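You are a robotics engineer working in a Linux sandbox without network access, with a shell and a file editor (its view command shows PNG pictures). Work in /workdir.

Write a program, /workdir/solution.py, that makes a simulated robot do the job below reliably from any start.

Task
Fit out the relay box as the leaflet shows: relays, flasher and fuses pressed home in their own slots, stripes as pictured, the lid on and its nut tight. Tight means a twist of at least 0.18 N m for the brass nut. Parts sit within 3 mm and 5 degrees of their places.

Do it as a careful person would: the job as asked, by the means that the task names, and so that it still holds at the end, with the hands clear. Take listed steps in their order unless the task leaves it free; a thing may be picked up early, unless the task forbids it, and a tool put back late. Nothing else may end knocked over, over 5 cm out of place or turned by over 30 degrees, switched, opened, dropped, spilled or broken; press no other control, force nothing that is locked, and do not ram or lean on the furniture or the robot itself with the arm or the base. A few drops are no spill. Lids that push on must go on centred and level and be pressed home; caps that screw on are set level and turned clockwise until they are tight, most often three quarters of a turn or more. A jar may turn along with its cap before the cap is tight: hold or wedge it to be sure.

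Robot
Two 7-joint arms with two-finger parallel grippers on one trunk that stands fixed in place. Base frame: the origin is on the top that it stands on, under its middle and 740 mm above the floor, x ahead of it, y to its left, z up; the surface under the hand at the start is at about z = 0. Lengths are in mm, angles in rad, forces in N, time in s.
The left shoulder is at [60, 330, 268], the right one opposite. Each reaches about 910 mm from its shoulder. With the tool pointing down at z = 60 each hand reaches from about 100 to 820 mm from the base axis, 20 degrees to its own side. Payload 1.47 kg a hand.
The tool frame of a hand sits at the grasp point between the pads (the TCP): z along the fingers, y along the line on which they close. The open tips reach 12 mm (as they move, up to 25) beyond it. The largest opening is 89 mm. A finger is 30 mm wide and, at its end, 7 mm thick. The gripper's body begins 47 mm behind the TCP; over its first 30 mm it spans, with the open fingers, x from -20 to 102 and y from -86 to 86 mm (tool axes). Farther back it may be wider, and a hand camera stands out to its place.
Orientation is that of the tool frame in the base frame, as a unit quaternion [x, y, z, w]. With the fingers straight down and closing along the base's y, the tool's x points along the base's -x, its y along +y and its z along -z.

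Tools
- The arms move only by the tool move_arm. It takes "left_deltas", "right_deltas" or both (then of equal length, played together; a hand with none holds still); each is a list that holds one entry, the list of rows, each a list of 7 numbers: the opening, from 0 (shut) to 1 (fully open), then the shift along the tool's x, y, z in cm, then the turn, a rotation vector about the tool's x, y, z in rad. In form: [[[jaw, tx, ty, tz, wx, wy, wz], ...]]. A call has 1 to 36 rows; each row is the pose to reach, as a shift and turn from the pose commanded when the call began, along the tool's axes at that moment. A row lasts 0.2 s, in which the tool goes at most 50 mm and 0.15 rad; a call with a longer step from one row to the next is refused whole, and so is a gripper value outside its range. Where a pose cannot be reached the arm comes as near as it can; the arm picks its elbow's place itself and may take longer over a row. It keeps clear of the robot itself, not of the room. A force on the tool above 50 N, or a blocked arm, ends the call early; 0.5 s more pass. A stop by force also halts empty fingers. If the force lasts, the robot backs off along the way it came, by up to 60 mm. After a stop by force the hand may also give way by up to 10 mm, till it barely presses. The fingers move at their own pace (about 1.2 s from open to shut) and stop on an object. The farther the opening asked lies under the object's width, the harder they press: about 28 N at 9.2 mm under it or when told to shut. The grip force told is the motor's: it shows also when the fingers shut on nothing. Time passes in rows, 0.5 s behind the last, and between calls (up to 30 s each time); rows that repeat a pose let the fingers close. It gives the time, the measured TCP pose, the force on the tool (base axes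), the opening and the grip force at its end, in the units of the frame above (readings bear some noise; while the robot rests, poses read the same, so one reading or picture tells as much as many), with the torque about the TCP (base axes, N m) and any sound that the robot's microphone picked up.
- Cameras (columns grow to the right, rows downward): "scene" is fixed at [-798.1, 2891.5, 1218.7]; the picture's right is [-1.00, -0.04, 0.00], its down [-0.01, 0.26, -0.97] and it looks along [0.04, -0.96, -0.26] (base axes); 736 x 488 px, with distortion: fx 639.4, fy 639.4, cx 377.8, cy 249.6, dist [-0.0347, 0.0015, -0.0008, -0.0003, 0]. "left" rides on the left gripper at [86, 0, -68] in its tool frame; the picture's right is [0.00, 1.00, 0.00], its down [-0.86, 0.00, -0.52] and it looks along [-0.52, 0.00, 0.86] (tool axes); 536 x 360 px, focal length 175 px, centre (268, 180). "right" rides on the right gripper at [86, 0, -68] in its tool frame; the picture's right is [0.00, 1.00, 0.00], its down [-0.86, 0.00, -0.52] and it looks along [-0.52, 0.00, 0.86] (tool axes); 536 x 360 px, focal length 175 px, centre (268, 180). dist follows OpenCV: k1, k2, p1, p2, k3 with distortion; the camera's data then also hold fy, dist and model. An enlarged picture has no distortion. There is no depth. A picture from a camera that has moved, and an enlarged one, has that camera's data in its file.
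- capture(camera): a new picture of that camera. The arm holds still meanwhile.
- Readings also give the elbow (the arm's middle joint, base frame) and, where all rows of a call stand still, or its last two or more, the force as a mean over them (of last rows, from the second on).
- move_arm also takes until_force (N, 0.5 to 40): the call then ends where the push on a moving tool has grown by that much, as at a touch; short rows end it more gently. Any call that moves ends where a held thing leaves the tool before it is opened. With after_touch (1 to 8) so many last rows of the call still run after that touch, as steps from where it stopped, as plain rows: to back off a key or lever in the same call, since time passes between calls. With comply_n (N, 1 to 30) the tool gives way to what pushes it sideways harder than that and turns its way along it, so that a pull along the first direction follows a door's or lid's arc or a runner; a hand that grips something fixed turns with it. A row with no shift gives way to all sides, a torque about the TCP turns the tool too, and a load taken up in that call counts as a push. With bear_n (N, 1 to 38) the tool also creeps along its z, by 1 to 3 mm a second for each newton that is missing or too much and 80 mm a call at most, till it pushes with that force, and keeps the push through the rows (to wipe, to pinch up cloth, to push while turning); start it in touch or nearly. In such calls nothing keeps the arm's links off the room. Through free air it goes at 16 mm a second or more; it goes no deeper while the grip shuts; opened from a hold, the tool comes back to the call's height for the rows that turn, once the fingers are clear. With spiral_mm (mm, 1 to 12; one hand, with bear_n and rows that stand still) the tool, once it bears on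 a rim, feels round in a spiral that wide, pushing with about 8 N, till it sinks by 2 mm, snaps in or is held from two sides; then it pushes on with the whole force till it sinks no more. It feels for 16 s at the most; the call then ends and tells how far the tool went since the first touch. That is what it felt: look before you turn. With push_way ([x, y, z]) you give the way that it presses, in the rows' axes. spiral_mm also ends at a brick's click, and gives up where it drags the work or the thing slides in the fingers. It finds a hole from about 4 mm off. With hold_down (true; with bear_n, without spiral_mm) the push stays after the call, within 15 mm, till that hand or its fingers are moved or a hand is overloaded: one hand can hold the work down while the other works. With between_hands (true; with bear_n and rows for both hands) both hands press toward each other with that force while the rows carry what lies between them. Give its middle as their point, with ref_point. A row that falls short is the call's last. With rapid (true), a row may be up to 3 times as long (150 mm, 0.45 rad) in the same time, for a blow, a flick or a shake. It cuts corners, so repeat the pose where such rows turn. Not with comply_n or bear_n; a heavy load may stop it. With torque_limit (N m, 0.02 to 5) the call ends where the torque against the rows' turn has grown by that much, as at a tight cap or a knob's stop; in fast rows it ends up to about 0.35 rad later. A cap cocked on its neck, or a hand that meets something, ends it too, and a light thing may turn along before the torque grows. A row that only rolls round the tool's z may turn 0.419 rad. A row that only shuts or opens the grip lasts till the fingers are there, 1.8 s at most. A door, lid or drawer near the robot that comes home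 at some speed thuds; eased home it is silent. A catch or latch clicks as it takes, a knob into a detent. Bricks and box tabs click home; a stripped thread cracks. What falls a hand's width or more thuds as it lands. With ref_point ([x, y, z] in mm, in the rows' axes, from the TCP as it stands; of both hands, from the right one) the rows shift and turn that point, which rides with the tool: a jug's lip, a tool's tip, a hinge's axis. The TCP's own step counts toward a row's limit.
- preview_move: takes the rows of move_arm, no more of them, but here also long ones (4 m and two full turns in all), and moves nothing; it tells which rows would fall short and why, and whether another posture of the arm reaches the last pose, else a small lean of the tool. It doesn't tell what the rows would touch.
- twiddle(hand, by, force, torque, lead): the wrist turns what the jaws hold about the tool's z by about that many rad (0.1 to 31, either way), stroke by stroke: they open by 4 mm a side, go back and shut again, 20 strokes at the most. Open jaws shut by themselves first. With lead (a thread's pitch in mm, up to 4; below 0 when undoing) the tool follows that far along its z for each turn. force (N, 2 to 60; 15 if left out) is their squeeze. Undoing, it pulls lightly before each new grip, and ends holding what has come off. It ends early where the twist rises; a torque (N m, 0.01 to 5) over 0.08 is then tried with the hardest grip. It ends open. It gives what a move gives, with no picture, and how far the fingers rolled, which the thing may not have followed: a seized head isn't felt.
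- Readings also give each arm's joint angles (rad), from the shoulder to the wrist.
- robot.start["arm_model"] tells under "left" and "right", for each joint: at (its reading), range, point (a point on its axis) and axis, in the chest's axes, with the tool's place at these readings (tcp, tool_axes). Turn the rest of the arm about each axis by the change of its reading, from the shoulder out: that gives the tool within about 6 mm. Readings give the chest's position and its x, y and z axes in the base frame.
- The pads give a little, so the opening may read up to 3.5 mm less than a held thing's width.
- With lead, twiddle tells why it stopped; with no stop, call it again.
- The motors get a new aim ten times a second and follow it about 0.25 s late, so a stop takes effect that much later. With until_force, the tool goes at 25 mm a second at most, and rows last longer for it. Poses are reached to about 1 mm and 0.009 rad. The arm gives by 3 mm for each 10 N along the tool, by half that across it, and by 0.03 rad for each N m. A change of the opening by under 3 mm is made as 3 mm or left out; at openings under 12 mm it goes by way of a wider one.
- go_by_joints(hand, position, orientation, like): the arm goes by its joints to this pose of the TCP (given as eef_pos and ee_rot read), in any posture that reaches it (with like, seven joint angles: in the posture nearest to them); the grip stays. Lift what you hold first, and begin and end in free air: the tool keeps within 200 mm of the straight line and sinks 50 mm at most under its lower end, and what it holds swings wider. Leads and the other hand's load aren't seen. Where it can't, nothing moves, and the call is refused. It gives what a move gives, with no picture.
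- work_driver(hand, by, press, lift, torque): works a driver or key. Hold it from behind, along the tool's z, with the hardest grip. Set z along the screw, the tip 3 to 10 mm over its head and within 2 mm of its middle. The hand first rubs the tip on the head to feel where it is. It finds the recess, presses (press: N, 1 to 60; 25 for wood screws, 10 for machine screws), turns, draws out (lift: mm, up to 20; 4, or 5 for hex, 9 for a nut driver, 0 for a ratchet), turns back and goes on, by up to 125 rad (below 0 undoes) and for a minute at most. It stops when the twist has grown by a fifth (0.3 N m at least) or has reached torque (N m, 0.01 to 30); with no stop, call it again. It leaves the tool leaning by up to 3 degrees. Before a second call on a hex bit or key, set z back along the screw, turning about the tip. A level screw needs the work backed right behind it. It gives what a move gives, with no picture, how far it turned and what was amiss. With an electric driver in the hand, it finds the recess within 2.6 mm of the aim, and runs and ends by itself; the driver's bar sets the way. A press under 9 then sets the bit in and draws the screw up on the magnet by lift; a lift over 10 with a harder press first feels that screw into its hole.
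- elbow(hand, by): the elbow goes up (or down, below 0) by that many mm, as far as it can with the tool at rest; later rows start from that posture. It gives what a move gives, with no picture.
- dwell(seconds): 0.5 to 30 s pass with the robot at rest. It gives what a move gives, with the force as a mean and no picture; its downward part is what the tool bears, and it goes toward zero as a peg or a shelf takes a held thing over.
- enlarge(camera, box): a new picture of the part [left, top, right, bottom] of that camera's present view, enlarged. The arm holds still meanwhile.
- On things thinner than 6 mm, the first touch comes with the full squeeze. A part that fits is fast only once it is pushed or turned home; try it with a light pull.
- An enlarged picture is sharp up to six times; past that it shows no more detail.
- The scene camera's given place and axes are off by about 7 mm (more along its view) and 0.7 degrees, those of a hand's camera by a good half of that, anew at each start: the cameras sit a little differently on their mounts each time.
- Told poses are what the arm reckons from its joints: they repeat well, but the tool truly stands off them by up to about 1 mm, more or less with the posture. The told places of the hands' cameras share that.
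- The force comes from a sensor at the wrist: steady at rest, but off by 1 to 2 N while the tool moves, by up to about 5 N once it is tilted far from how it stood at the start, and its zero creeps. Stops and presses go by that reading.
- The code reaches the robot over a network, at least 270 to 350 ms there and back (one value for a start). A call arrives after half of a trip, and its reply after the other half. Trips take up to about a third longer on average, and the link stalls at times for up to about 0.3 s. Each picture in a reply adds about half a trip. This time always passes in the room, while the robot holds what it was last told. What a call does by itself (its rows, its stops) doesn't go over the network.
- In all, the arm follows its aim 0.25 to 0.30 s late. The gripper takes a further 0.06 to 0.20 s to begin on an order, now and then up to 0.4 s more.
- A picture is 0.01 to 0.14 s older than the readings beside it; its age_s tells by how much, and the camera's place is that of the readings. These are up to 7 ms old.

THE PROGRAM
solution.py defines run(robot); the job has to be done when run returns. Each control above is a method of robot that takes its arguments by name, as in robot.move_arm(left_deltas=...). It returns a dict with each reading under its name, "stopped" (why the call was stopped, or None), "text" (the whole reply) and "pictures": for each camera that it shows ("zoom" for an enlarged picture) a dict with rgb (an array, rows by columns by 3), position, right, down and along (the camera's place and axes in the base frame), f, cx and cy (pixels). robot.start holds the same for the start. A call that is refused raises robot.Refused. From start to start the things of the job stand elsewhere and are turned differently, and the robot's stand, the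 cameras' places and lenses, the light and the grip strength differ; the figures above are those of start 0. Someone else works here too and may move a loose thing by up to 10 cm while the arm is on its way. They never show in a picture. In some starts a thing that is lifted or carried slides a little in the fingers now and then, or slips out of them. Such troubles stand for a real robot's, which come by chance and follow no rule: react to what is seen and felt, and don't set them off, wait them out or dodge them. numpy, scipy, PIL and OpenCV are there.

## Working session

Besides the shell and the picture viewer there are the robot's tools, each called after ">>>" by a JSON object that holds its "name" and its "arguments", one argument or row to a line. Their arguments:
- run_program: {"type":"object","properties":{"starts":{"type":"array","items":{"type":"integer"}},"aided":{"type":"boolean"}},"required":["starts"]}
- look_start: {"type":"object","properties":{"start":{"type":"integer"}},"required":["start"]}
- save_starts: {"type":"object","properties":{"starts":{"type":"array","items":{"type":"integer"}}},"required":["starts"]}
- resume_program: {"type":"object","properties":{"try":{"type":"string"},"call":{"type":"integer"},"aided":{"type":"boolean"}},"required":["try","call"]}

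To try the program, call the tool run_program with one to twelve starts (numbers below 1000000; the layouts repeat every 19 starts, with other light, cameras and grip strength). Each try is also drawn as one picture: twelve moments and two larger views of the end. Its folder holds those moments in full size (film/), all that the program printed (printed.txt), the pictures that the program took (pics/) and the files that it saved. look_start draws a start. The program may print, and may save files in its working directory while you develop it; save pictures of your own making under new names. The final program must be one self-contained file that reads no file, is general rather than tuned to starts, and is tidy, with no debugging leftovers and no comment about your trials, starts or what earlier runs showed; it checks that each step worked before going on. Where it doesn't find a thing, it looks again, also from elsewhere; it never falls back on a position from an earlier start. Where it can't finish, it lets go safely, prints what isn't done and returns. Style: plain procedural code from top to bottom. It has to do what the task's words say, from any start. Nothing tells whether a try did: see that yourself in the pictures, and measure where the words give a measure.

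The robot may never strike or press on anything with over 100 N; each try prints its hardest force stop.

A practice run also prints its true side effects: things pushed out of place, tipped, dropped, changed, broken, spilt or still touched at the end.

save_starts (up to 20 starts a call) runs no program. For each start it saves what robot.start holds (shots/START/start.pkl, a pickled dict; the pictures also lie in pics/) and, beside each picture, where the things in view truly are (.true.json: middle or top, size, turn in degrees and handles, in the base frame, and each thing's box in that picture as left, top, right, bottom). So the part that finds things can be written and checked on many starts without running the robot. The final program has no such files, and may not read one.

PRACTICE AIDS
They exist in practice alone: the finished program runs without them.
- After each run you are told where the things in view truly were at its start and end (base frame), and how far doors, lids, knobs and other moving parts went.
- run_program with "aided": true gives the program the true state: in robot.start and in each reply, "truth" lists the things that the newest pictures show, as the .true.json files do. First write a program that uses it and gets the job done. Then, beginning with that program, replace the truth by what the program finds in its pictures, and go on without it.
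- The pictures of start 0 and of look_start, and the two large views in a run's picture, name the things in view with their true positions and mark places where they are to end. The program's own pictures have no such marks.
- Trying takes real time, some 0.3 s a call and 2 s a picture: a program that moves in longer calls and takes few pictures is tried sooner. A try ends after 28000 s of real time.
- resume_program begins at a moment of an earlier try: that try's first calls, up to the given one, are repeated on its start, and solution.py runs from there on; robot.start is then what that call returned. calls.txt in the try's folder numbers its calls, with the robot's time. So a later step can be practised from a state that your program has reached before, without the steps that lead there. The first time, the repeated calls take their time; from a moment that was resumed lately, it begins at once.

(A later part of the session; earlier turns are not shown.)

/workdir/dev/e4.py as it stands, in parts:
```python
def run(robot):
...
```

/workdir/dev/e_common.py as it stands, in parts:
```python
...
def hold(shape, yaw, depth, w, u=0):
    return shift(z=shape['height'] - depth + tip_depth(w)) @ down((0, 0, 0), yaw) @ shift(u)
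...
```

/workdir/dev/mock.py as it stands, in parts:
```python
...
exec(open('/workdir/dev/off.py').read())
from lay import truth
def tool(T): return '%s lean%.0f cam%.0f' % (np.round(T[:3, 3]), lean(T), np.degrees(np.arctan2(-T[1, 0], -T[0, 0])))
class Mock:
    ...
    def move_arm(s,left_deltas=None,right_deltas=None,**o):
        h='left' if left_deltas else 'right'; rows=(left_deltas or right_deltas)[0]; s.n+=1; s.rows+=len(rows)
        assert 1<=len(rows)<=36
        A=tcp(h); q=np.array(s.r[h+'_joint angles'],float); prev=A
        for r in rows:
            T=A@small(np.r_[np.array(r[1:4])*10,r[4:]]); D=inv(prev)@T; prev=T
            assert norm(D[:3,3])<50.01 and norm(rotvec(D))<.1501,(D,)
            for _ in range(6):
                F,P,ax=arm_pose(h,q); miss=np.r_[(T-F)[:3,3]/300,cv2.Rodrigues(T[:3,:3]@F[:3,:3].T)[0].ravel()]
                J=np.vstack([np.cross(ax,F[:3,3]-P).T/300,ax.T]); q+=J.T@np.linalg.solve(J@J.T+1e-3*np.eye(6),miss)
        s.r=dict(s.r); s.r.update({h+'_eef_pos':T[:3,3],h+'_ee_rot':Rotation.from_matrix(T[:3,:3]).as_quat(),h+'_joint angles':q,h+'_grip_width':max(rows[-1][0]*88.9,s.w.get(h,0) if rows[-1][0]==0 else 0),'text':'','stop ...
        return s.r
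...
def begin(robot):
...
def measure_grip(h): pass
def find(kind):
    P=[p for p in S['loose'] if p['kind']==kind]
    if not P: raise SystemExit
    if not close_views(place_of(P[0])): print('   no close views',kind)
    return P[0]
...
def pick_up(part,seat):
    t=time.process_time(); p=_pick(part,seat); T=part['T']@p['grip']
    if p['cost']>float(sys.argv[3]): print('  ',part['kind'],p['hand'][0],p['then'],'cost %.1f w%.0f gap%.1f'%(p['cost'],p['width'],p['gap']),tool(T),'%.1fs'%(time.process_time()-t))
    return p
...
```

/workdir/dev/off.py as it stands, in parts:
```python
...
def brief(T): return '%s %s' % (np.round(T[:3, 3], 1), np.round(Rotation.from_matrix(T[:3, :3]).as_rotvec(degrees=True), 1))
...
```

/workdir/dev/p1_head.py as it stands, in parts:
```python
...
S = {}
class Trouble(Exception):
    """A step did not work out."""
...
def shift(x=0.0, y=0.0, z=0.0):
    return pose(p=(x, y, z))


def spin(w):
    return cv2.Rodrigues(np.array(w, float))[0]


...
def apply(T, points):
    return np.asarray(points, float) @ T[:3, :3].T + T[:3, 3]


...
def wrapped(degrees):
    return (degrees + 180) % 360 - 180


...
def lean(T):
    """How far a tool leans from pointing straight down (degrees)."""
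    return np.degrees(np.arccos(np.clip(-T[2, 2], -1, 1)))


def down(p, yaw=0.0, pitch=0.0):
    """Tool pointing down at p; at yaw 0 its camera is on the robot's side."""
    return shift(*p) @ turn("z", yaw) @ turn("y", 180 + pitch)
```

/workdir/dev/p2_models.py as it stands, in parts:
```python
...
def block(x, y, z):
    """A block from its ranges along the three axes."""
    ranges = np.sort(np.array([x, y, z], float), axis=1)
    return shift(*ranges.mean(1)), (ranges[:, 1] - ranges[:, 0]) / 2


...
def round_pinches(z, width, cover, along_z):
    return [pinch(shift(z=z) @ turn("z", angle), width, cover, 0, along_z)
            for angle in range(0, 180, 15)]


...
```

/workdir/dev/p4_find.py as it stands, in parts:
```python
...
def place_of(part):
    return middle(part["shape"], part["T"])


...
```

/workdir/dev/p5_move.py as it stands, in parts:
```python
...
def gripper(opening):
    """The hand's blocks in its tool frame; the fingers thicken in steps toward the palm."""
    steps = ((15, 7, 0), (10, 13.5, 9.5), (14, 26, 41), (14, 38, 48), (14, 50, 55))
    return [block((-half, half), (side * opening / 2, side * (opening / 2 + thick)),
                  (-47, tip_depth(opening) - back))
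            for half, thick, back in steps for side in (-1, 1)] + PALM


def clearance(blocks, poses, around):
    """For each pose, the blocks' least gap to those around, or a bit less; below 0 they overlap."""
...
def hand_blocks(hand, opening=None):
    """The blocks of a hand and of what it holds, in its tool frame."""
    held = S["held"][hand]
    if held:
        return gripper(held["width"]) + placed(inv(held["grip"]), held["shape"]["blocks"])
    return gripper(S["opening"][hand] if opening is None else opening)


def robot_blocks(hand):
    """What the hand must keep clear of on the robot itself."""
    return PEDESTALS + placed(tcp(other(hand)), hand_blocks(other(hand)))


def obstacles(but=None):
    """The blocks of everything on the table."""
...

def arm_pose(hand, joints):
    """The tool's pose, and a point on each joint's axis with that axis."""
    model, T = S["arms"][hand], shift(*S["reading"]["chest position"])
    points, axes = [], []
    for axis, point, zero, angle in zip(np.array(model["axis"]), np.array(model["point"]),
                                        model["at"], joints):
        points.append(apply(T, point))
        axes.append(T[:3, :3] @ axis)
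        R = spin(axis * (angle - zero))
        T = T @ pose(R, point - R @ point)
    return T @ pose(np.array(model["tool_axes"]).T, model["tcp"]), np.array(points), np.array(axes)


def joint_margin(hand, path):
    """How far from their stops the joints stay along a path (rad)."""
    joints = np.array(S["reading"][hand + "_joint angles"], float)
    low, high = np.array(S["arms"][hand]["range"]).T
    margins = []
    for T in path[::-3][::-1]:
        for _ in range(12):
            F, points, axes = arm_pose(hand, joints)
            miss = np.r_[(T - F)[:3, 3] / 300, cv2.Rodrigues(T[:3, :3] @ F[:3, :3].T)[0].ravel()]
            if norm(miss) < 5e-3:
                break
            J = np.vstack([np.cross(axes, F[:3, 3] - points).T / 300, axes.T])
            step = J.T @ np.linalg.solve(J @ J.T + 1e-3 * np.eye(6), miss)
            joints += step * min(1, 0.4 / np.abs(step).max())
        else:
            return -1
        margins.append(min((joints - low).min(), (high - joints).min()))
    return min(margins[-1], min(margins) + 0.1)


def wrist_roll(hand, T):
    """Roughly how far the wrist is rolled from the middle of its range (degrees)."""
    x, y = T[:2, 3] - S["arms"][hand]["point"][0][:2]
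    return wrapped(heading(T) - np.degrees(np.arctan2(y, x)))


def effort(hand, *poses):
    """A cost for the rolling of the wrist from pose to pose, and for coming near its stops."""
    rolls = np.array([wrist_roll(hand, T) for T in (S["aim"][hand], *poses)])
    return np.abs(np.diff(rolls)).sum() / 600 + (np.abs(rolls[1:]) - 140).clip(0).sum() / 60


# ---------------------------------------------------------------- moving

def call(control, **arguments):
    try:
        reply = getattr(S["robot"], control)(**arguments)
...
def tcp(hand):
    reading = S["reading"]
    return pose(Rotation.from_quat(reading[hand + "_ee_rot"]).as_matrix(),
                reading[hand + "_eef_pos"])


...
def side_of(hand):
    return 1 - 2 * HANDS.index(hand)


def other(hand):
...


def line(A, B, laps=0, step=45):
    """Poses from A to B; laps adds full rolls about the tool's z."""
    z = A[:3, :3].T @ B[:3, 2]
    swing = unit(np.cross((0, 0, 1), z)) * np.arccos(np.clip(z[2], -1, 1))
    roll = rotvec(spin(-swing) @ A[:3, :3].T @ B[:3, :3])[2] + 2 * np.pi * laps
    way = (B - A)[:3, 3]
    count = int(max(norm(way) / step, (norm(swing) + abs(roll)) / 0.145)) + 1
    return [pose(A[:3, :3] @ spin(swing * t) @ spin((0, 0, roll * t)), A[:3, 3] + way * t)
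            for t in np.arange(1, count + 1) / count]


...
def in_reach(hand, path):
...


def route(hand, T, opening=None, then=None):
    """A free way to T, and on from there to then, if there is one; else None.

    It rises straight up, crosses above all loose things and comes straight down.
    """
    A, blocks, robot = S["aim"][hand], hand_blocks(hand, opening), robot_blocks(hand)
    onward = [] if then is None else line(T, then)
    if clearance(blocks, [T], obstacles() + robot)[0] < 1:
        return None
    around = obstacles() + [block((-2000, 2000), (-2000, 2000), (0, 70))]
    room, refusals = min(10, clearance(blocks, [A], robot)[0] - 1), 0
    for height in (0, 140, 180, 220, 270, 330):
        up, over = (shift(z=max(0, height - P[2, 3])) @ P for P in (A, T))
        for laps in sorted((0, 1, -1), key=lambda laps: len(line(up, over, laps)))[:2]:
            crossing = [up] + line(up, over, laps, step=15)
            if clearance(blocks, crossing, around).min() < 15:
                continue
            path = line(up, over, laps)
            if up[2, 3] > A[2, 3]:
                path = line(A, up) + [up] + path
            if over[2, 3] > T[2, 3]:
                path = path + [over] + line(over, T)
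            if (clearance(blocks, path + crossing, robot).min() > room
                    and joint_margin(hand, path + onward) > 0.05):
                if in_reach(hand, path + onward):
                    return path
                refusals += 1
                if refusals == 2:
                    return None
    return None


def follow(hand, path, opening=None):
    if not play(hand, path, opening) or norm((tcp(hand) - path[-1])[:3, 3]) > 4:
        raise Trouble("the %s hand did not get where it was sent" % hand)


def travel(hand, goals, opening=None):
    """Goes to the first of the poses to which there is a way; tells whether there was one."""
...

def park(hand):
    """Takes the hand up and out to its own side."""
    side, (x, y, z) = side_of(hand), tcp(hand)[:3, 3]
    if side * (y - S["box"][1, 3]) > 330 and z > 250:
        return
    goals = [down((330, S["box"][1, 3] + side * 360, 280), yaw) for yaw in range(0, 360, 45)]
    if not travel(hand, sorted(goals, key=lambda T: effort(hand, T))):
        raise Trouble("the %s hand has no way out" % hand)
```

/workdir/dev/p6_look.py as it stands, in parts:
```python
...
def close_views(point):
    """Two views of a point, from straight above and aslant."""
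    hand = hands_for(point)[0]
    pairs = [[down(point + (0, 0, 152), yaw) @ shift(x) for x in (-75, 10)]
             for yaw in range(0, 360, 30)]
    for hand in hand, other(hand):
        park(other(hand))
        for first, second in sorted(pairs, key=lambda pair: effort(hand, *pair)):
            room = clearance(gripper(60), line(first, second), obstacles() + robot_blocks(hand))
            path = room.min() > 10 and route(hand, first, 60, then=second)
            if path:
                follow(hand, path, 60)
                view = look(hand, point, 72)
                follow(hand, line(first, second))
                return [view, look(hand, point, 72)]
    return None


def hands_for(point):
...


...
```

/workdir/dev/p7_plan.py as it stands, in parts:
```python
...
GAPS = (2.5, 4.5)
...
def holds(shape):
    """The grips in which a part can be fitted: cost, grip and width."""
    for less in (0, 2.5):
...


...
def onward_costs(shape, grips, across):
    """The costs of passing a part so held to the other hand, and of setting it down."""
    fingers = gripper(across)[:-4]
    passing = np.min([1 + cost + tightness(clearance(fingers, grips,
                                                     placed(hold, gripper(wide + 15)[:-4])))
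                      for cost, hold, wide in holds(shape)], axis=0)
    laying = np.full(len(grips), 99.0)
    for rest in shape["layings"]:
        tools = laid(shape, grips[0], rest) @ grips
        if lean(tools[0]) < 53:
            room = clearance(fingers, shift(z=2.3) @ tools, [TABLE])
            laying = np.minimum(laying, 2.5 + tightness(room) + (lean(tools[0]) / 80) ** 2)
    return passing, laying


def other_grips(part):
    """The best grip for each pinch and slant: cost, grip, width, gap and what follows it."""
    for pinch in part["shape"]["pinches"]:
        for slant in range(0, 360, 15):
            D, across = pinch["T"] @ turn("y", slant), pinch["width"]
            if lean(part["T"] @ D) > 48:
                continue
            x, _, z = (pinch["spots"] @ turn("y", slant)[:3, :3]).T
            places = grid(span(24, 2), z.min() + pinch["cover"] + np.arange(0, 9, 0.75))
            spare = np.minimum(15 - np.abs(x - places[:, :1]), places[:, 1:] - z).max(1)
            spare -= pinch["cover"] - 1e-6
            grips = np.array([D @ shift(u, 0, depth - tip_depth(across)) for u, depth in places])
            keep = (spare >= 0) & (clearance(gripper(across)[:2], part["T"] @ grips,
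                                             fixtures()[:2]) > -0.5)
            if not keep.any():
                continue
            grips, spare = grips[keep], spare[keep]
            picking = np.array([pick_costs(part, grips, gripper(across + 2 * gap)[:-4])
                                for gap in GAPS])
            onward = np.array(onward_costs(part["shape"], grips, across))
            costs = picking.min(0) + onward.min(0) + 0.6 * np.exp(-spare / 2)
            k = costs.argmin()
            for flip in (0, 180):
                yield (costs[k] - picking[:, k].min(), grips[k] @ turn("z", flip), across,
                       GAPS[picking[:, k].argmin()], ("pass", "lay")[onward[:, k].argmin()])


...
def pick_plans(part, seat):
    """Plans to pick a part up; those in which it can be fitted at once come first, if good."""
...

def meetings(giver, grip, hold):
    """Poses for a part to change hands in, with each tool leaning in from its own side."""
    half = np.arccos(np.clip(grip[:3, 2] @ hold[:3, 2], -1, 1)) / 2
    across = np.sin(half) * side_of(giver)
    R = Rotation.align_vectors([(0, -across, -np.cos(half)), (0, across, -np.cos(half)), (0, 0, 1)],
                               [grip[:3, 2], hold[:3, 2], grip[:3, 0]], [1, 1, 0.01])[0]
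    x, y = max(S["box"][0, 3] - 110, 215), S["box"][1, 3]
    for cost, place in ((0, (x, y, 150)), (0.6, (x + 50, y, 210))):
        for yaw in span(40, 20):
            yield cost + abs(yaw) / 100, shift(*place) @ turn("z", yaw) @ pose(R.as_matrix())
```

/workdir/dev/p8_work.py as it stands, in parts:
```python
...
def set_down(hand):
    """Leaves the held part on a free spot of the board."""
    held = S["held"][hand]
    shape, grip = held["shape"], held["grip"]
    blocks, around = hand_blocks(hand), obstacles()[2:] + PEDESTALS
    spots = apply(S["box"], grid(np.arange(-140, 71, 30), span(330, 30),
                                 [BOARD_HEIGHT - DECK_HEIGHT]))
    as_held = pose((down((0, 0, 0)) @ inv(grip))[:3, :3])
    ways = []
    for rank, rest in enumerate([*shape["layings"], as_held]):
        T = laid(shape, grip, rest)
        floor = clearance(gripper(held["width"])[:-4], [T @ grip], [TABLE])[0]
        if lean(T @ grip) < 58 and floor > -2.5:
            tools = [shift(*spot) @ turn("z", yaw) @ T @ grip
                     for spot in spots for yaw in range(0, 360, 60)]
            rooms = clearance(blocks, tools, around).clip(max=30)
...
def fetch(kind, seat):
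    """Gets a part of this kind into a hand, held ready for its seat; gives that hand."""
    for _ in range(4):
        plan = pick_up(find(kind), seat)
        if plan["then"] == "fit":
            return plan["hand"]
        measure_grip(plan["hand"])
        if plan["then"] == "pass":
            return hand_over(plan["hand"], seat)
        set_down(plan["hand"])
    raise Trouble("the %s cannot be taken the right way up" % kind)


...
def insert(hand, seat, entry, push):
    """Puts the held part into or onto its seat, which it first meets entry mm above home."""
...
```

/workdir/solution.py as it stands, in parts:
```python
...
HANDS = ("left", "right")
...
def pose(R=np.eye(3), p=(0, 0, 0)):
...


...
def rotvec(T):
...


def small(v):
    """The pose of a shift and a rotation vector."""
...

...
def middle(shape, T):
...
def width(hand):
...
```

```bash
cd /workdir/dev; cat > t1.py <<'E'
import sys; sys.argv=['',0,0,0]
exec(open('mock.py').read())
N=0; R=Mock(0); begin(R); park('left')
p=np.array([201,-338,20.])
for hand in ('right','left'):
  park(other(hand))
  for yaw in range(0,360,45):
    a,b=[down(p+(0,0,152),yaw)@shift(x) for x in(-75,10)]; c=down(p+(0,0,25),yaw)
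    t=time.time(); cl=clearance(gripper(60),[a,b,c],robot_blocks(hand)); t1=time.time()
    print(hand,yaw,cl,[[round(joint_margin(hand,line(S['aim'][hand],T,l)),2) for l in (0,1,-1)] for T in (a,b,c)],round(t1-t,3),round(time.time()-t1,2))
print(S['reading']['right_joint angles'])
E
python3 t1.py
```

```text
right 0 [ 34.01 -29.7  -29.7 ] [[np.float64(0.27), np.float64(0.27), np.float64(-4.98)], [np.float64(0.12), np.float64(0.13), np.float64(-4.46)], [np.float64(-0.22), np.float64(-0.21), np.float64(-5.82)]] 0.001 0.07
right 45 [38.99 10.25 13.32] [[np.float64(-0.16), np.float64(0.23), np.float64(-5.39)], [np.float64(-0.3), np.float64(0.11), np.float64(-4.97)], [np.float64(-0.54), np.float64(-0.23), np.float64(-6.63)]] 0.001 0.07
right 90 [19.04  1.2   1.2 ] [[np.float64(-0.68), np.float64(0.16), np.float64(-5.56)], [np.float64(-0.95), np.float64(0.11), np.float64(-5.45)], [np.float64(-1.24), np.float64(-0.24), -1]] 0.001 0.07
right 135 [-38.3   19.56  13.32] [[np.float64(-1.25), np.float64(0.09), np.float64(-5.57)], [np.float64(-1.59), np.float64(0.12), np.float64(-5.88)], [np.float64(-1.96), np.float64(-0.24), -1]] 0.001 0.08
right 180 [-29.8   18.32  17.61] [[np.float64(0.06), np.float64(-1.51), np.float64(-1.95)], [np.float64(0.12), np.float64(-2.07), np.float64(-2.2)], [np.float64(-0.24), np.float64(-2.61), np.float64(-2.7)]] 0.001 0.07
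right 225 [-30.14  21.78  13.32] [[np.float64(0.08), np.float64(-0.93), np.float64(-2.77)], [np.float64(0.11), np.float64(-1.44), np.float64(-2.8)], [np.float64(-0.24), np.float64(-1.87), np.float64(-3.46)]] 0.001 0.06
right 270 [18.05  1.2   1.2 ] [[np.float64(0.16), np.float64(-0.51), np.float64(-3.64)], [np.float64(0.1), np.float64(-0.77), np.float64(-3.37)], [np.float64(-0.24), np.float64(-1.14), np.float64(-4.23)]] 0.001 0.06
right 315 [38.99 11.9  13.32] [[np.float64(0.24), np.float64(-0.1), np.float64(-4.4)], [np.float64(0.11), np.float64(-0.09), np.float64(-3.93)], [np.float64(-0.23), np.float64(-0.43), np.float64(-5.01)]] 0.001 0.07
left 0 [-12.  -29.7 -29.7] [[np.float64(0.7), np.float64(-4.87), np.float64(-1.43)], [np.float64(0.73), np.float64(-4.65), np.float64(-1.63)], [np.float64(0.67), np.float64(-4.61), np.float64(-1.58)]] 0.001 0.07
left 45 [ 5.74 10.25 13.32] [[np.float64(0.73), np.float64(-3.9), np.float64(-2.34)], [np.float64(0.74), np.float64(-4.35), np.float64(-2.4)], [np.float64(0.67), np.float64(-4.36), np.float64(-2.37)]] 0.001 0.07
left 90 [19.04  0.    1.2 ] [[np.float64(0.71), np.float64(-3.7), np.float64(-2.46)], [np.float64(0.74), np.float64(-3.55), np.float64(-3.16)], [np.float64(0.67), np.float64(-3.56), np.float64(-3.16)]] 0.001 0.07
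left 135 [-38.3   -6.12  13.32] [[np.float64(0.69), np.float64(-2.76), np.float64(-3.3)], [np.float64(0.74), np.float64(-2.77), np.float64(-3.48)], [np.float64(0.67), np.float64(-2.76), np.float64(-3.92)]] 0.001 0.07
left 180 [-29.8   6.   10. ] [[np.float64(0.7), np.float64(-1.85), np.float64(-4.26)], [np.float64(0.73), np.float64(-1.98), np.float64(-4.2)], [np.float64(0.68), np.float64(-1.96), np.float64(-4.16)]] 0.001 0.07
left 225 [-30.14  13.51  13.32] [[-1, -1, -1], [np.float64(0.72), np.float64(-1.18), np.float64(-4.95)], [np.float64(0.66), np.float64(-1.16), np.float64(-4.93)]] 0.001 0.08
left 270 [-5.35  1.2   1.2 ] [[-1, -1, -1], [np.float64(-0.36), np.float64(-6.16), np.float64(-0.03)], [np.float64(-0.36), np.float64(-6.13), np.float64(0.01)]] 0.001 0.07
left 315 [-43.1   11.9   13.32] [[-1, -1, -1], [np.float64(0.48), np.float64(-5.39), np.float64(-0.84)], [np.float64(0.46), np.float64(-5.36), np.float64(-0.79)]] 0.001 0.08
[ 0.3  -0.78 -0.43  2.47 -0.3   1.4  -1.53]
```

```bash
cd /workdir/dev; python3 - <<'E'
p=open('p5_move.py').read()
a=p.index('def route('); b=p.index('def follow(')
p=p[:a]+'''def route(hand, T, opening=None, then=None):
    """A free way to T, and on from there to then, if there is one; else None.

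    It rises straight up, crosses above all loose things, if need be in a bow away from the
    trunk, and comes straight down.
    """
    A, blocks, robot = S["aim"][hand], hand_blocks(hand, opening), robot_blocks(hand)
    onward = [] if then is None else line(T, then)
    room = min(8, clearance(blocks, [A], robot)[0] - 1)
    if (clearance(blocks, [T], obstacles())[0] < 1
            or clearance(blocks, [T] + onward, robot).min() <= room):
        return None
    around, refusals = obstacles() + [block((-2000, 2000), (-2000, 2000), (0, 70))], 0
    for height, bow in ((0, 0), (140, 0), (190, 0), (230, 90), (290, 0), (330, 130)):
        up, over = (shift(z=max(0, height - P[2, 3])) @ P for P in (A, T))
        rise = line(A, up) + [up] if up[2, 3] > A[2, 3] else []
        fall = [over] + line(over, T) if over[2, 3] > T[2, 3] else []
        for laps in sorted((0, 1, -1), key=lambda laps: len(line(up, over, laps)))[:2]:
            path = rise + line(up, over, laps, bow=bow) + fall
            crossing = [up] + line(up, over, laps, 20, bow)
            if (joint_margin(hand, path + onward) > 0.05
                    and clearance(blocks, crossing, around).min() > 15
                    and clearance(blocks, path + crossing, robot).min() > room):
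                if in_reach(hand, path + onward):
                    return path
                refusals += 1
                if refusals == 3:
                    return None
    return None


'''+p[b:]
p=p.replace('''def line(A, B, laps=0, step=45):
    """Poses from A to B; laps adds full rolls about the tool's z."""''','''def line(A, B, laps=0, step=45, bow=0):
    """Poses from A to B; laps adds full rolls about the tool's z, and bow a swerve ahead."""''')
p=p.replace('''max(norm(way) / step,''','''max((norm(way) + 4 * bow) / step,''')
p=p.replace('''spin((0, 0, roll * t)), A[:3, 3] + way * t)
''','''spin((0, 0, roll * t)),
                 A[:3, 3] + way * t + (4 * bow * t * (1 - t), 0, 0))
''')
p=p.replace('''        margins.append(min((joints - low).min(), (high - joints).min()))
''','''        margins.append(min((joints - low).min(), (high - joints).min()))
        if margins[-1] < -0.1:
            break
''')
a=p.index('def effort('); b=p.index('# ---------------------------------------------------------------- moving')
p=p[:a]+'''def effort(hand, *poses):
    """A cost for rolling the wrist from pose to pose, and for coming near the arm's limits."""
    rolls = np.array([wrist_roll(hand, T) for T in (S["aim"][hand], *poses)])
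    shoulder = np.add(S["reading"]["chest position"], S["arms"][hand]["point"][0])
    stretch = np.array([norm(apply(T, (0, 0, -269)) - shoulder) for T in poses])
    return (np.abs(np.diff(rolls)).sum() / 600 + (np.abs(rolls[1:]) - 140).clip(0).sum() / 60
            + (np.abs(stretch - 460) - 250).clip(0).sum() / 8)


'''+p[b:]
a=p.index('def park(')
p=p[:a]+'''def park(hand):
    """Takes the hand up and out to its own side."""
    side, (_, y, z) = side_of(hand), tcp(hand)[:3, 3]
    goals = [down((320, side * 570, 290), yaw) for yaw in range(0, 360, 30)]
    if (side * y < 540 or z < 250) and not travel(hand, sorted(goals, key=lambda T: effort(hand, T))):
        raise Trouble("the %s hand has no way out" % hand)
'''
open('p5_move.py','w').write(p)
p=open('p2_models.py').read()
p=p.replace('''            for angle in range(0, 180, 15)]''','''            for angle in range(0, 180, 30)]''')
open('p2_models.py','w').write(p)
p=open('p7_plan.py').read()
p=p.replace('''for cost, hold, wide in holds(shape)], axis=0)''','''for cost, hold, wide in holds(shape) if hold[1, 0] < 0.01], axis=0)''')
p=p.replace('''                                for gap in GAPS])
''','''                                for gap in GAPS])
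            keep = picking.min(0) < 11
            if not keep.any():
                continue
            grips, spare, picking = grips[keep], spare[keep], picking[:, keep]
''')
p=p.replace('[:40]','[:60]')
open('p7_plan.py','w').write(p)
p=open('p6_look.py').read()
p=p.replace('''            room = clearance(gripper(60), line(first, second), obstacles() + robot_blocks(hand))
''','''            room = clearance(gripper(60), line(first, second), obstacles())
''').replace('''    hand = hands_for(point)[0]
    pairs''','''    pairs''').replace('for hand in hand, other(hand):','for hand in hands_for(point):')
open('p6_look.py','w').write(p)
E
(time python3 mock.py 0 4 2.9) > /tmp/m1.txt 2>&1 & (python3 mock.py 9 13 2.9) > /tmp/m2.txt 2>&1; wait; cat /tmp/m1.txt /tmp/m2.txt | cut -c1-150
```

```text
   green fuse l lay cost 3.6 w34 gap4.5 [311. 265.  38.] lean0 cam167 0.2s
   laid [ 211. -136.   38.] lean0 cam180 [0. 1. 0.]
   orange fuse l lay cost 3.4 w29 gap4.5 [315. 326.  38.] lean0 cam-103 0.3s
   laid [ 201. -113.   38.] lean0 cam30 [-0.87 -0.5   0.  ]
   no close views nut
The relay box is fitted out.
0 calls 384 rows 1329 cpu 6
   blue fuse l lay cost 3.4 w29 gap4.5 [442. 286.  38.] lean0 cam-171 0.4s
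   laid [ 203. -168.   38.] lean0 cam-30 [-0.87  0.5  -0.  ]
   red fuse l lay cost 3.6 w29 gap4.5 [422. 228.  38.] lean0 cam-44 0.2s
   laid [ 189. -150.   38.] lean0 cam-150 [-0.87 -0.5   0.  ]
red fuse: the left hand cannot reach the seat
   laid [207.  10.  60.] lean0 cam-120 [-0.  0.  1.]
red fuse: the left hand cannot reach the seat
   laid [207.  10.  60.] lean0 cam-120 [-0.  0.  1.]
red fuse: the left hand cannot reach the seat
   laid [207.  10.  60.] lean0 cam-120 [-0.  0.  1.]
red fuse: the left hand cannot reach the seat
   laid [207.  10.  60.] lean0 cam-120 [-0.  0.  1.]
red fuse: the left hand cannot reach the seat
   laid [207.  10.  60.] lean0 cam-120 [-0.  0.  1.]
red fuse: the left hand cannot reach the seat
   laid [207.  10.  60.] lean0 cam-120 [-0.  0.  1.]
red fuse: the left hand cannot reach the seat
   laid [207.  10.  60.] lean0 cam-120 [-0.  0.  1.]
red fuse: the left hand cannot reach the seat
Stopped, as the red fuse could not be fitted. Not done: red fuse, lid, nut.
   laid [207.  10.  60.] lean0 cam-120 [-0.  0.  1.]
1 calls 439 rows 1606 cpu 9
   green fuse l lay cost 3.4 w29 gap4.5 [425. 302.  38.] lean0 cam-56 0.2s
   laid [196.  74.  38.] lean0 cam-150 [-0.87 -0.5   0.  ]
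   yellow fuse l lay cost 3.4 w34 gap4.5 [299. 368.  38.] lean0 cam-153 0.1s
   laid [197.  88.  38.] lean0 cam120 [-0.87 -0.5   0.  ]
   yellow fuse l lay cost 3.4 w29 gap4.5 [419. 347.  38.] lean0 cam146 0.2s
   laid [198. -45.  38.] lean0 cam30 [-0.87 -0.5   0.  ]
   blue fuse l lay cost 3.4 w29 gap4.5 [399. 422.  38.] lean0 cam96 0.2s
   laid [198.  55.  38.] lean0 cam150 [-0.87  0.5   0.  ]
   red fuse l lay cost 3.5 w29 gap4.5 [301. 286.  38.] lean0 cam135 0.2s
   laid [189. 100.  38.] lean0 cam-150 [-0.87 -0.5   0.  ]
2 calls 389 rows 1443 cpu 9
   green fuse l lay cost 3.4 w29 gap4.5 [299. 301.  38.] lean0 cam-121 0.2s
   laid [198.  75.  38.] lean0 cam30 [-0.87 -0.5   0.  ]
   yellow fuse l lay cost 3.5 w34 gap4.5 [304. 358.  38.] lean0 cam178 0.2s
   laid [195.  76.  38.] lean0 cam-0 [-0. -1.  0.]
   yellow fuse l lay cost 3.4 w29 gap4.5 [235. 146.  38.] lean0 cam49 0.2s
   laid [ 217. -111.   38.] lean0 cam30 [-0.87 -0.5   0.  ]
   blue fuse l lay cost 3.8 w29 gap4.5 [429. 273.  41.] lean15 cam154 0.2s
   laid [194. 103.  41.] lean15 cam30 [-0.87 -0.5  -0.  ]
blue fuse: the right hand cannot reach the seat
blue fuse: there is no room to set the blue fuse down
blue fuse: there is no room to set the blue fuse down
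blue fuse: there is no room to set the blue fuse down
blue fuse: there is no room to set the blue fuse down
blue fuse: there is no room to set the blue fuse down
blue fuse: there is no room to set the blue fuse down
blue fuse: there is no room to set the blue fuse down
Stopped, as the blue fuse could not be fitted. Not done: blue fuse, yellow fuse, red fuse, lid, nut.
The hands are not clear, as there is no room to set the blue fuse down.
3 calls 300 rows 1093 cpu 17

real	0m42.705s
user	0m40.148s
sys	0m1.333s
   orange fuse l lay cost 4.9 w34 gap2.5 [265. 286.  41.] lean30 cam160 0.2s
   laid [ 157. -184.   41.] lean30 cam0 [ 0. -1.  0.]
   orange fuse l pass cost 3.4 w29 gap4.5 [ 157. -173.   38.] lean0 cam90 0.3s
   yellow fuse l lay cost 3.5 w29 gap4.5 [287. 368.  38.] lean0 cam97 0.3s
   laid [158. -60.  38.] lean0 cam30 [ 0.87  0.5  -0.  ]
   yellow fuse l lay cost 3.9 w29 gap4.5 [251. 323.  40.] lean15 cam113 0.2s
   laid [ 147. -175.   41.] lean15 cam-30 [-0.87  0.5   0.  ]
   no close views blue fuse
   yellow fuse l pass cost 3.3 w29 gap4.5 [ 163. -184.   38.] lean0 cam-30 0.3s
   red fuse l lay cost 3.4 w34 gap4.5 [380. 357.  38.] lean0 cam162 0.2s
   laid [ 155. -133.   38.] lean0 cam60 [ 0.87 -0.5  -0.  ]
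   no close views nut
The relay box is fitted out.
9 calls 431 rows 1697 cpu 9
   green fuse l lay cost 3.5 w34 gap4.5 [406. 402.  34.] lean12 cam-90 0.2s
   laid [148.  86.  38.] lean0 cam120 [-0.87 -0.5  -0.  ]
orange fuse: there is no way to get at the orange fuse
orange fuse: there is no way to get at the orange fuse
orange fuse: there is no way to get at the orange fuse
orange fuse: there is no way to get at the orange fuse
orange fuse: there is no way to get at the orange fuse
orange fuse: there is no way to get at the orange fuse
orange fuse: there is no way to get at the orange fuse
orange fuse: there is no way to get at the orange fuse
Stopped, as the orange fuse could not be fitted. Not done: orange fuse, yellow fuse, blue fuse, yellow fuse, red fuse, lid, nut.
10 calls 179 rows 585 cpu 3
   blue fuse l pass cost 3.0 w29 gap4.5 [247. 215.  38.] lean0 cam-24 0.3s
   yellow fuse l lay cost 3.3 w29 gap4.5 [312. 340.  38.] lean0 cam91 0.3s
   laid [ 132. -126.   38.] lean0 cam150 [-0.87  0.5   0.  ]
   no close views red fuse
   red fuse r lay cost 4.7 w29 gap4.5 [199. 322.  38.] lean0 cam-100 0.3s
   laid [249. 251.  38.] lean0 cam-150 [0.87 0.5  0.  ]
   red fuse l pass cost 3.2 w29 gap4.5 [242. 247.  37.] lean0 cam30 0.2s
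nut: the left hand cannot reach the seat
nut: there is no room to set the nut down
   laid [ 247. -350.   43.] lean0 cam180 [-0.  0.  1.]
The relay box is fitted out.
11 calls 421 rows 1659 cpu 10
   green fuse l lay cost 3.7 w29 gap4.5 [473. 252.  34.] lean15 cam169 0.2s
   laid [194. -37.  41.] lean15 cam30 [-0.87 -0.5  -0.  ]
   yellow fuse l lay cost 3.6 w34 gap4.5 [289. 309.  38.] lean0 cam167 0.2s
   laid [209. -64.  38.] lean0 cam180 [-0. -1. -0.]
   red fuse l lay cost 3.5 w29 gap4.5 [238.  14.  38.] lean0 cam71 0.3s
   laid [182.  16.  38.] lean0 cam30 [-0.87 -0.5  -0.  ]
The relay box is fitted out.
12 calls 405 rows 1498 cpu 11
```

```bash
cd /workdir/dev; cat > t1.py <<'E'
import sys; n=int(sys.argv[1]); sys.argv=['',0,0,9]
exec(open('mock.py').read())
def persist(step,kind,seat):
    S['missed']=[]; S['cur']=(kind,seat); step(kind,seat)
_r=route; LOGR=[]
def route(h,T,o=None,then=None):
    r=_r(h,T,o,then)
    if not r:
        A=S['aim'][h];b=hand_blocks(h,o)
        LOGR.append((h,tool(A),tool(T),'obs %.1f rob %.1f'%(clearance(b,[T],obstacles())[0],clearance(b,[T],robot_blocks(h))[0]),[round(float(joint_margin(h,line(A,T,l))),2) for l in (0,1,-1)],np.round(S['reading'][h+'_joint angles'],2)))
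    return r
def recover():
    for l in LOGR[-3:]: print(*l)
    if 'orange' in S['cur'][0]:
        p=[p for p in S['loose'] if p['kind']==S['cur'][0]][0]; print(brief(p['T']),place_of(p),[(round(q['cost'],1),q['then']) for q in list(pick_plans(p,S['cur'][1]))[:4]])
    raise SystemExit
N=n; run(Mock(n))
E
for n in 1 3 10 11; do python3 t1.py $n | grep -v laid; done
```

```text
Stopped, as the left hand cannot reach the seat. Not done: red fuse, lid, nut.
left [320. 570. 290.] lean0 cam90 [207.  32. 236.] lean45 cam20 obs 151.1 rob 32.4 [0.02, -0.26, -0.12] [ 0.67 -0.99 -0.93  2.21 -0.74  1.64 -1.6 ]
left [228. -27. 175.] lean45 cam-160 [ 325. -122.  139.] lean0 cam180 obs 16.9 rob 192.9 [-0.08, -0.27, -0.16] [ 1.98 -0.81 -1.17  2.83 -1.87  0.36  2.76]
left [228. -27. 175.] lean45 cam-160 [ 325. -123.  139.] lean0 cam-0 obs 16.9 rob 179.1 [-0.29, 0.01, -0.34] [ 1.98 -0.81 -1.17  2.83 -1.87  0.36  2.76]
Stopped, as the right hand cannot reach the seat. Not done: blue fuse, yellow fuse, red fuse, lid, nut.
right [ 320. -570.  290.] lean0 cam-90 [287. -35. 295.] lean45 cam-0 obs 163.4 rob 36.5 [-0.11, -0.21, -0.38] [-1.83 -0.69  0.82  2.24  0.49  1.43 -2.78]
right [287.  24. 237.] lean45 cam0 [325.  36. 142.] lean0 cam-0 obs 4.0 rob 162.8 [-0.14, -0.26, -0.13] [-1.   -1.9   0.96  2.69  2.12  2.34  3.2 ]
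right [287.  24. 237.] lean45 cam0 [325.  36. 142.] lean0 cam180 obs 4.0 rob 194.4 [-0.13, -0.25, -0.16] [-1.   -1.9   0.96  2.69  2.12  2.34  3.2 ]
Stopped, as there is no way to get at the orange fuse. Not done: orange fuse, yellow fuse, blue fuse, yellow fuse, red fuse, lid, nut.
[267.8 268.1  16.4] [ 29.6 110.4 110.4] [273.17 277.5   16.45] []
   no close views red fuse
Stopped, as the left hand cannot reach the seat. Not done: nut.
left [129. -28.  88.] lean0 cam111 [297. -50. 178.] lean0 cam150 obs 16.8 rob 166.6 [-0.13, -0.36, -0.26] [ 3.35  0.26 -1.94  2.59  0.39  0.68 -0.11]
left [129. -28.  88.] lean0 cam111 [297. -50. 178.] lean0 cam90 obs 16.8 rob 166.6 [-0.23, -0.31, -0.23] [ 3.35  0.26 -1.94  2.59  0.39  0.68 -0.11]
left [129. -28.  88.] lean0 cam111 [297. -50. 178.] lean0 cam180 obs 16.8 rob 166.6 [-0.13, -0.36, -0.26] [ 3.35  0.26 -1.94  2.59  0.39  0.68 -0.11]
```

```bash
cd /workdir/dev; python3 - <<'E'
p=open('p5_move.py').read()
a=p.index('def arm_pose('); b=p.index('def wrist_roll(')
open('kin2.py','w').write(p[a:b])
p=p[:a]+p[b:]
p=p.replace('''def effort(hand''','''def wrist_end(hand, path):
    """Roughly how far from its middle the last joint is at the end of a path (degrees)."""
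    rolls = [wrist_roll(hand, T) for T in (S["aim"][hand], *path)]
    return abs(np.degrees(S["reading"][hand + "_joint angles"][6])
               + wrapped(np.diff(rolls)).sum() * S["arms"][hand]["axis"][6][2])


def effort(hand''')
p=p.replace('''        for laps in sorted((0, 1, -1), key=lambda laps: len(line(up, over, laps)))[:2]:
''','''        ends = {laps: wrist_end(hand, line(up, over, laps, bow=bow)) for laps in (0, 1, -1)}
        for laps in sorted(ends, key=ends.get):
''').replace('''            if (joint_margin(hand, path + onward) > 0.05
                    and clearance(blocks, crossing, around).min() > 15''','''            if (ends[laps] < 205 and clearance(blocks, crossing, around).min() > 15''').replace('refusals == 3','refusals == 4')
open('p5_move.py','w').write(p)
m=open('mock.py').read()
m=m.replace("from lay import truth","from lay import truth\nexec(open('/workdir/dev/kin2.py').read())")
m=m.replace("q+=J.T@np.linalg.solve(J@J.T+1e-3*np.eye(6),miss)","Ji=J.T@inv(J@J.T+1e-3*np.eye(6)); q+=Ji@miss+(np.eye(7)-Ji@J)@(-.1*q*[0,0,1,0,1,0,0])")
open('mock.py','w').write(m)
E
(python3 mock.py 0 9 4.2) > /tmp/m1.txt 2>&1 & (python3 mock.py 9 19 4.2) > /tmp/m2.txt 2>&1; wait; cat /tmp/m1.txt /tmp/m2.txt | grep -v -E "laid|is fitted out" | uniq | cut -c1-120
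```

```text
   no close views nut
0 calls 373 rows 1297 cpu 5
1 calls 393 rows 1460 cpu 6
2 calls 385 rows 1378 cpu 6
   nut l pass cost 5.9 w15 gap2.5 [154. -40.  32.] lean40 cam123 1.1s
3 calls 420 rows 1539 cpu 8
4 calls 425 rows 1668 cpu 8
   yellow fuse l lay cost 6.3 w29 gap2.5 [192. 104.  38.] lean0 cam122 0.3s
blue fuse: there is no way to get at the blue fuse
Stopped, as the blue fuse could not be fitted. Not done: blue fuse, yellow fuse, red fuse, lid, nut.
5 calls 298 rows 1149 cpu 6
   orange fuse r lay cost 4.7 w34 gap4.5 [240. 292.  38.] lean0 cam31 0.2s
orange fuse: the orange fuse cannot be taken the right way up
Stopped, as the orange fuse could not be fitted. Not done: orange fuse, yellow fuse, blue fuse, yellow fuse, red fuse, l
6 calls 607 rows 2088 cpu 22
   yellow fuse l lay cost 4.9 w29 gap4.5 [322. 389.  41.] lean30 cam-175 0.2s
7 calls 391 rows 1514 cpu 6
8 calls 399 rows 1421 cpu 6
   orange fuse l lay cost 4.9 w34 gap2.5 [265. 286.  41.] lean30 cam160 0.2s
   no close views blue fuse
   no close views nut
9 calls 429 rows 1717 cpu 9
orange fuse: there is no way to get at the orange fuse
Stopped, as the orange fuse could not be fitted. Not done: orange fuse, yellow fuse, blue fuse, yellow fuse, red fuse, l
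10 calls 178 rows 583 cpu 3
   no close views red fuse
   red fuse r lay cost 4.7 w29 gap4.5 [199. 322.  38.] lean0 cam-100 0.3s
11 calls 390 rows 1456 cpu 6
12 calls 401 rows 1459 cpu 6
13 calls 425 rows 1664 cpu 8
   no close views nut
14 calls 370 rows 1286 cpu 17
orange fuse: there is no way to get at the orange fuse
Stopped, as the orange fuse could not be fitted. Not done: orange fuse, yellow fuse, blue fuse, yellow fuse, red fuse, l
15 calls 164 rows 505 cpu 2
16 calls 365 rows 1283 cpu 4
green fuse: there is no way to get at the green fuse
Stopped, as the green fuse could not be fitted. Not done: green fuse, orange fuse, yellow fuse, blue fuse, yellow fuse, 
17 calls 128 rows 366 cpu 1
18 calls 391 rows 1372 cpu 5
```

```bash
cd /workdir; df -h . | tail -1; ls runs/007_start0/pics | head -8; ls runs/007_start0/pics | wc -l; du -sh runs/007_start0/pics runs/007_start0/log.pkl; head -12 runs/007_start0/calls.txt | cut -c1-150; grep -m3 pic runs/007_start0/notes.txt; cat dev/rect.py | head -8
```

```text
/dev/vda        252G  2.0G   80G   3% /
000_left.json
000_left.png
000_right.json
000_right.png
000_scene.json
000_scene.png
003_left.json
003_left.png
82
12M	runs/007_start0/pics
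22M	runs/007_start0/log.pkl
1 1.8 s move_arm
2 3.6 s move_arm
3 3.9 s capture
4 4.4 s capture
5 4.9 s enlarge
6 9.9 s move_arm
7 10.2 s enlarge
8 13.5 s move_arm
9 13.8 s enlarge
10 16.8 s move_arm
11 17.1 s enlarge
12 20.3 s move_arm
[4 #3] pic 0 left <module>
[4 #4] pic 1 right <module>
[4 #5] pic 2 left run
import pickle,cv2,numpy as np,glob
def load(n): return pickle.load(open(sorted(glob.glob('/workdir/runs/'+n+('' if 'start' in n else '*')))[-1]+'/log.pkl','rb'))
def rect(p,o,u,v,ur,vr,s,grid=10):
    U,V=np.meshgrid(np.arange(ur[0],ur[1],1/s),np.arange(vr[0],vr[1],1/s))
    P=np.array(o)+U[...,None]*np.array(u)+V[...,None]*np.array(v)-p['position']
    z=P@p['along'];x=P@p['right']/z*p['f']+p['cx']-.5;y=P@p['down']/z*p['f']+p['cy']-.5
    im=cv2.remap(p['rgb'],x.astype('f4'),y.astype('f4'),cv2.INTER_CUBIC)[...,::-1].copy()
    if grid:
```

```bash
cd /workdir/dev; python3 - <<'E'
p=open('p6_look.py').read()
p=p.replace('''    pairs = [[down(point + (0, 0, 152), yaw) @ shift(x) for x in (-75, 10)]
             for yaw in range(0, 360, 30)]
''','''    pairs = [(cost, down(point + (0, 0, 152), yaw) @ shift(-75), aside)
             for cost, aside in ((0, shift(85)), (0.4, shift(10, 85)), (0.4, shift(10, -85)))
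             for yaw in range(0, 360, 30)]
''').replace('''        for first, second in sorted(pairs, key=lambda pair: effort(hand, *pair)):
''','''        pairs.sort(key=lambda pair: pair[0] + effort(hand, pair[1], pair[1] @ pair[2]))
        for _, first, aside in pairs[:24]:
            second = first @ aside
''')
open('p6_look.py','w').write(p)
p=open('p8_work.py').read()
p=p.replace('''    as_held = pose(''','''    spots = spots[norm(np.abs(spots[:, :2]) - PEDESTALS[0][0][:2, 3], axis=1) > 220]
    as_held = pose(''')
p=p.replace('''        plan = pick_up(find(kind), seat)
        if plan["then"] == "fit":
            return plan["hand"]
        measure_grip(plan["hand"])
        if plan["then"] == "pass":
''','''        part = find(kind)
        chosen = easiest(part, seat)
        plan = pick_up(chosen, seat)
        if chosen is part and plan["then"] == "fit":
            return plan["hand"]
        measure_grip(plan["hand"])
        if chosen is part and plan["then"] == "pass":
''').replace('''    for _ in range(4):
        part = find''','''    for _ in range(5):
        part = find''')
open('p8_work.py','w').write(p)
p=open('p7_plan.py').read()
p=p.replace('''def meetings(''','''def easiest(part, seat):
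    """The part itself or, if it is hemmed in, a neighbour that is better moved away first."""
    def cost(part):
        return next(pick_plans(part, seat), {"cost": 99})["cost"]

    if cost(part) < 6.5:
        return part
    near = [other for other in S["loose"] if norm(place_of(other) - place_of(part)) < 55]
    return min(near, key=lambda other: cost(other) + 2.5 * (other is not part))


def meetings(''').replace('[other for other in S["loose"] if norm(place_of(other)','[each for each in S["loose"] if norm(place_of(each)').replace('lambda other: cost(other) + 2.5 * (other is not part)','lambda each: cost(each) + 2.5 * (each is not part)')
open('p7_plan.py','w').write(p)
E
cat > debug.py <<'E'


# ======== development hooks
import pickle, time, traceback
np.set_printoptions(precision=2, suppress=True, linewidth=200)
LOG = []
def note(*a):
    with open('notes.txt', 'a') as f: print('[%.0f #%d]' % (S['reading']['time_s'], S.get('n', 0)), *a, file=f)
def brief(T):
    return '%s %s' % (np.round(T[:3, 3], 1), np.round(Rotation.from_matrix(T[:3, :3]).as_rotvec(degrees=True), 1))
def toolstr(T):
    return '%s l%.0f c%.0f' % (np.round(T[:3, 3], 1), lean(T), np.degrees(np.arctan2(-T[1, 0], -T[0, 0])))
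def slim(part):
    return part and {k: v for k, v in part.items() if k not in ('views', 'shape')}
def state():
    d = {k: S.get(k) for k in ('mount_error', 'white', 'box', 'boxes', 'leaflet', 'hints', 'missed', 'aim', 'opening')}
    d.update(loose=[slim(p) for p in S['loose']], fitted=[slim(p) for p in S['fitted']], held={h: slim(p) for h, p in S['held'].items()},
             reading={k: v for k, v in S['reading'].items() if k not in ('pictures', 'truth', 'arm_model')})
    return pickle.dumps(d)
_call = call
def call(control, **a):
    S['n'] = S.get('n', 0) + 1
    r = _call(control, **a)
    if r.get('truth'): S['truth_now'] = r['truth']
    extra = [l for l in r['text'].split('\n') if l and not l.startswith(('left_', 'right_', 'chest', 'time_s', 'left joints', 'right joints', 'head pan'))]
    opts = {k: v for k, v in a.items() if not k.endswith('deltas')}
    hand = a.get('hand') or a.get('camera') or ('left' if 'left_deltas' in a else 'right')
    if control in ('enlarge', 'capture'):
        p = dict(r['pictures']['zoom' if control == 'enlarge' else hand])
        p.update(name=[f.name for f in traceback.extract_stack() if f.name[0] != '<'][-3], hand=hand, tcp={h: tcp(h) for h in HANDS}, width={h: width(h) for h in HANDS}, truth=r.get('truth'), n=S['n'], state=state())
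        LOG.append(p); note('pic', len(LOG) - 1, hand[0], p['name'])
    elif control == 'preview_move':
        if 'every row is in reach' not in r:
            row = a[hand + '_deltas'][0]; note('preview', hand[0], len(row), toolstr(S['aim'][hand] @ small(np.r_[np.array(row[-1][1:4]) * 10, row[-1][4:]])), *extra)
    else:
        note(control if control != 'move_arm' else 'mv%d' % len(a[hand + '_deltas'][0]), hand[0], toolstr(tcp(hand)), 'F', r[hand + '_force'], 'w', width(hand), 'j7 %.1f' % r[hand + '_joint angles'][6], opts or '', *extra)
    return r
def hook(name, before=None, after=None):
    inner = globals()[name]
    def wrapper(*a, **k):
        t = time.process_time(); kept = before(*a, **k) if before else None
        try: r = inner(*a, **k)
        except Trouble as e:
            if not getattr(e, 'noted', 0): e.noted = 1; note('*TROUBLE in', name, e)
            raise
        if after: after(r, kept, time.process_time() - t, *a, **k)
        return r
    wrapper.__code__ = wrapper.__code__.replace(co_name='<hook>')
    globals()[name] = wrapper
def partstr(p): return '%s %s z%s m%.2f' % (p['kind'], np.round(place_of(p)), np.round(p['T'][:3, 2], 2), p['merit'])
hook('persist', lambda step, kind, seat: note('*STEP', kind, seat[:3, 3]))
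hook('locate', None, lambda r, k, t, *a: note('locate', partstr(r), '%.1fs' % t))
hook('examine', None, lambda r, k, t, kind, p: note('*examine', kind, np.round(p), '->', r and partstr(r), '%.1fs' % t))
hook('survey', None, lambda r, k, t, h, st, kinds: note('*survey', h, st, '%.1fs' % t, '\n    ' + '\n    '.join(partstr(p) for p in S['loose'] if p['kind'] in kinds), '\n    hints', [(k, *np.round(p).astype(int).tolist()) for k, p in S['hints'] if k in kinds]))
hook('calibrate', None, lambda r, k, t, h, *a: note('*calibrate', h, brief(r), brief(S['mount_error'][h])))
hook('find_leaflet', None, lambda r, *a: note('*leaflet', brief(r[0]), r[1]))
hook('find_box', None, lambda r, *a: note('*box', brief(r)))
hook('pick_up', None, lambda r, k, t, part, seat: note('*picked', part['kind'], r['hand'][0], r['then'], 'cost %.1f w%.0f gap%.1f' % (r['cost'], r['width'], r['gap']), toolstr(part['T'] @ r['grip'])))
hook('measure_grip', lambda h: S['held'][h]['grip'].copy(), lambda r, G, t, h: note('grip', 'mid', apply(inv(S['held'][h]['grip']), middle(S['held'][h]['shape'], np.eye(4))) - apply(inv(G), middle(S['held'][h]['shape'], np.eye(4))), 'rot', np.degrees(rotvec(inv(S['held'][h]['grip']) @ G)), 'score', np.round(S.get('scores', [])[-4:], 2)))
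hook('refine', None, lambda r, *a, **k: S.setdefault('scores', []).append(r[1]))
hook('hover', None, lambda r, k, t, h, seat, height: note('hover', brief(inv(S['boxes'][h] @ seat) @ r), 'deck %.2f' % S['scores'][-1]))
hook('feel_top', None, lambda r, *a: note('*top %.1f' % r, 'snaps', S['snaps']))
hook('insert', None, lambda r, *a: note('*inserted', 'snaps', S['snaps']))
for _n in ('fit_plug', 'fit_lid', 'fit_nut', 'recover', 'hand_over', 'set_down', 'park'): hook(_n)
_run = run
def run(robot):
    try:
        _run(robot)
    except Exception:
        note('*CRASH', traceback.format_exc()); print(traceback.format_exc()[-500:])
    finally:
        note('*END'); pickle.dump(LOG, open('log.pkl', 'wb'))
E
cat > build.sh <<'E'
#!/bin/bash
cd /workdir/dev; if [ "$1" = final ]; then cat p[1-8]_*.py > ../solution.py; else cat p[1-8]_*.py debug.py $1 > ../solution.py; fi; python3 -c "import sys;sys.path.insert(0,'/workdir');import solution" && wc -l ../solution.py
E
chmod +x build.sh; ./build.sh;  (python3 mock.py 5 7 4.2) > /tmp/m1.txt 2>&1 & (python3 mock.py 9 11 4.2; python3 mock.py 15 18 4.2) > /tmp/m2.txt 2>&1; wait; cat /tmp/m1.txt /tmp/m2.txt | grep -v -E "laid|is fitted out" | uniq | cut -c1-120
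```

```text
1708 ../solution.py
   yellow fuse l lay cost 6.3 w29 gap2.5 [192. 104.  38.] lean0 cam122 0.2s
blue fuse: there is no way to get at the blue fuse
Stopped, as the blue fuse could not be fitted. Not done: blue fuse, yellow fuse, red fuse, lid, nut.
5 calls 297 rows 1123 cpu 8
   orange fuse r lay cost 4.6 w34 gap4.5 [240. 292.  38.] lean0 cam31 0.2s
6 calls 436 rows 1656 cpu 22
   orange fuse l lay cost 4.9 w34 gap2.5 [265. 286.  41.] lean30 cam160 0.2s
orange fuse: the left hand has no way out
Stopped, as the orange fuse could not be fitted. Not done: orange fuse, yellow fuse, blue fuse, yellow fuse, red fuse, l
The hands are not clear, as the left hand has no way out.
9 calls 146 rows 483 cpu 11
   orange fuse l lay cost 5.5 w34 gap2.5 [260. 278.  38.] lean0 cam150 0.2s
   yellow fuse l lay cost 5.3 w34 gap2.5 [365. 289.  38.] lean0 cam-32 0.2s
10 calls 456 rows 1844 cpu 12
orange fuse: there is no way to get at the orange fuse
Stopped, as the orange fuse could not be fitted. Not done: orange fuse, yellow fuse, blue fuse, yellow fuse, red fuse, l
15 calls 164 rows 505 cpu 4
16 calls 365 rows 1284 cpu 7
green fuse: there is no way to get at the green fuse
Stopped, as the green fuse could not be fitted. Not done: green fuse, orange fuse, yellow fuse, blue fuse, yellow fuse, 
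17 calls 128 rows 366 cpu 3
```

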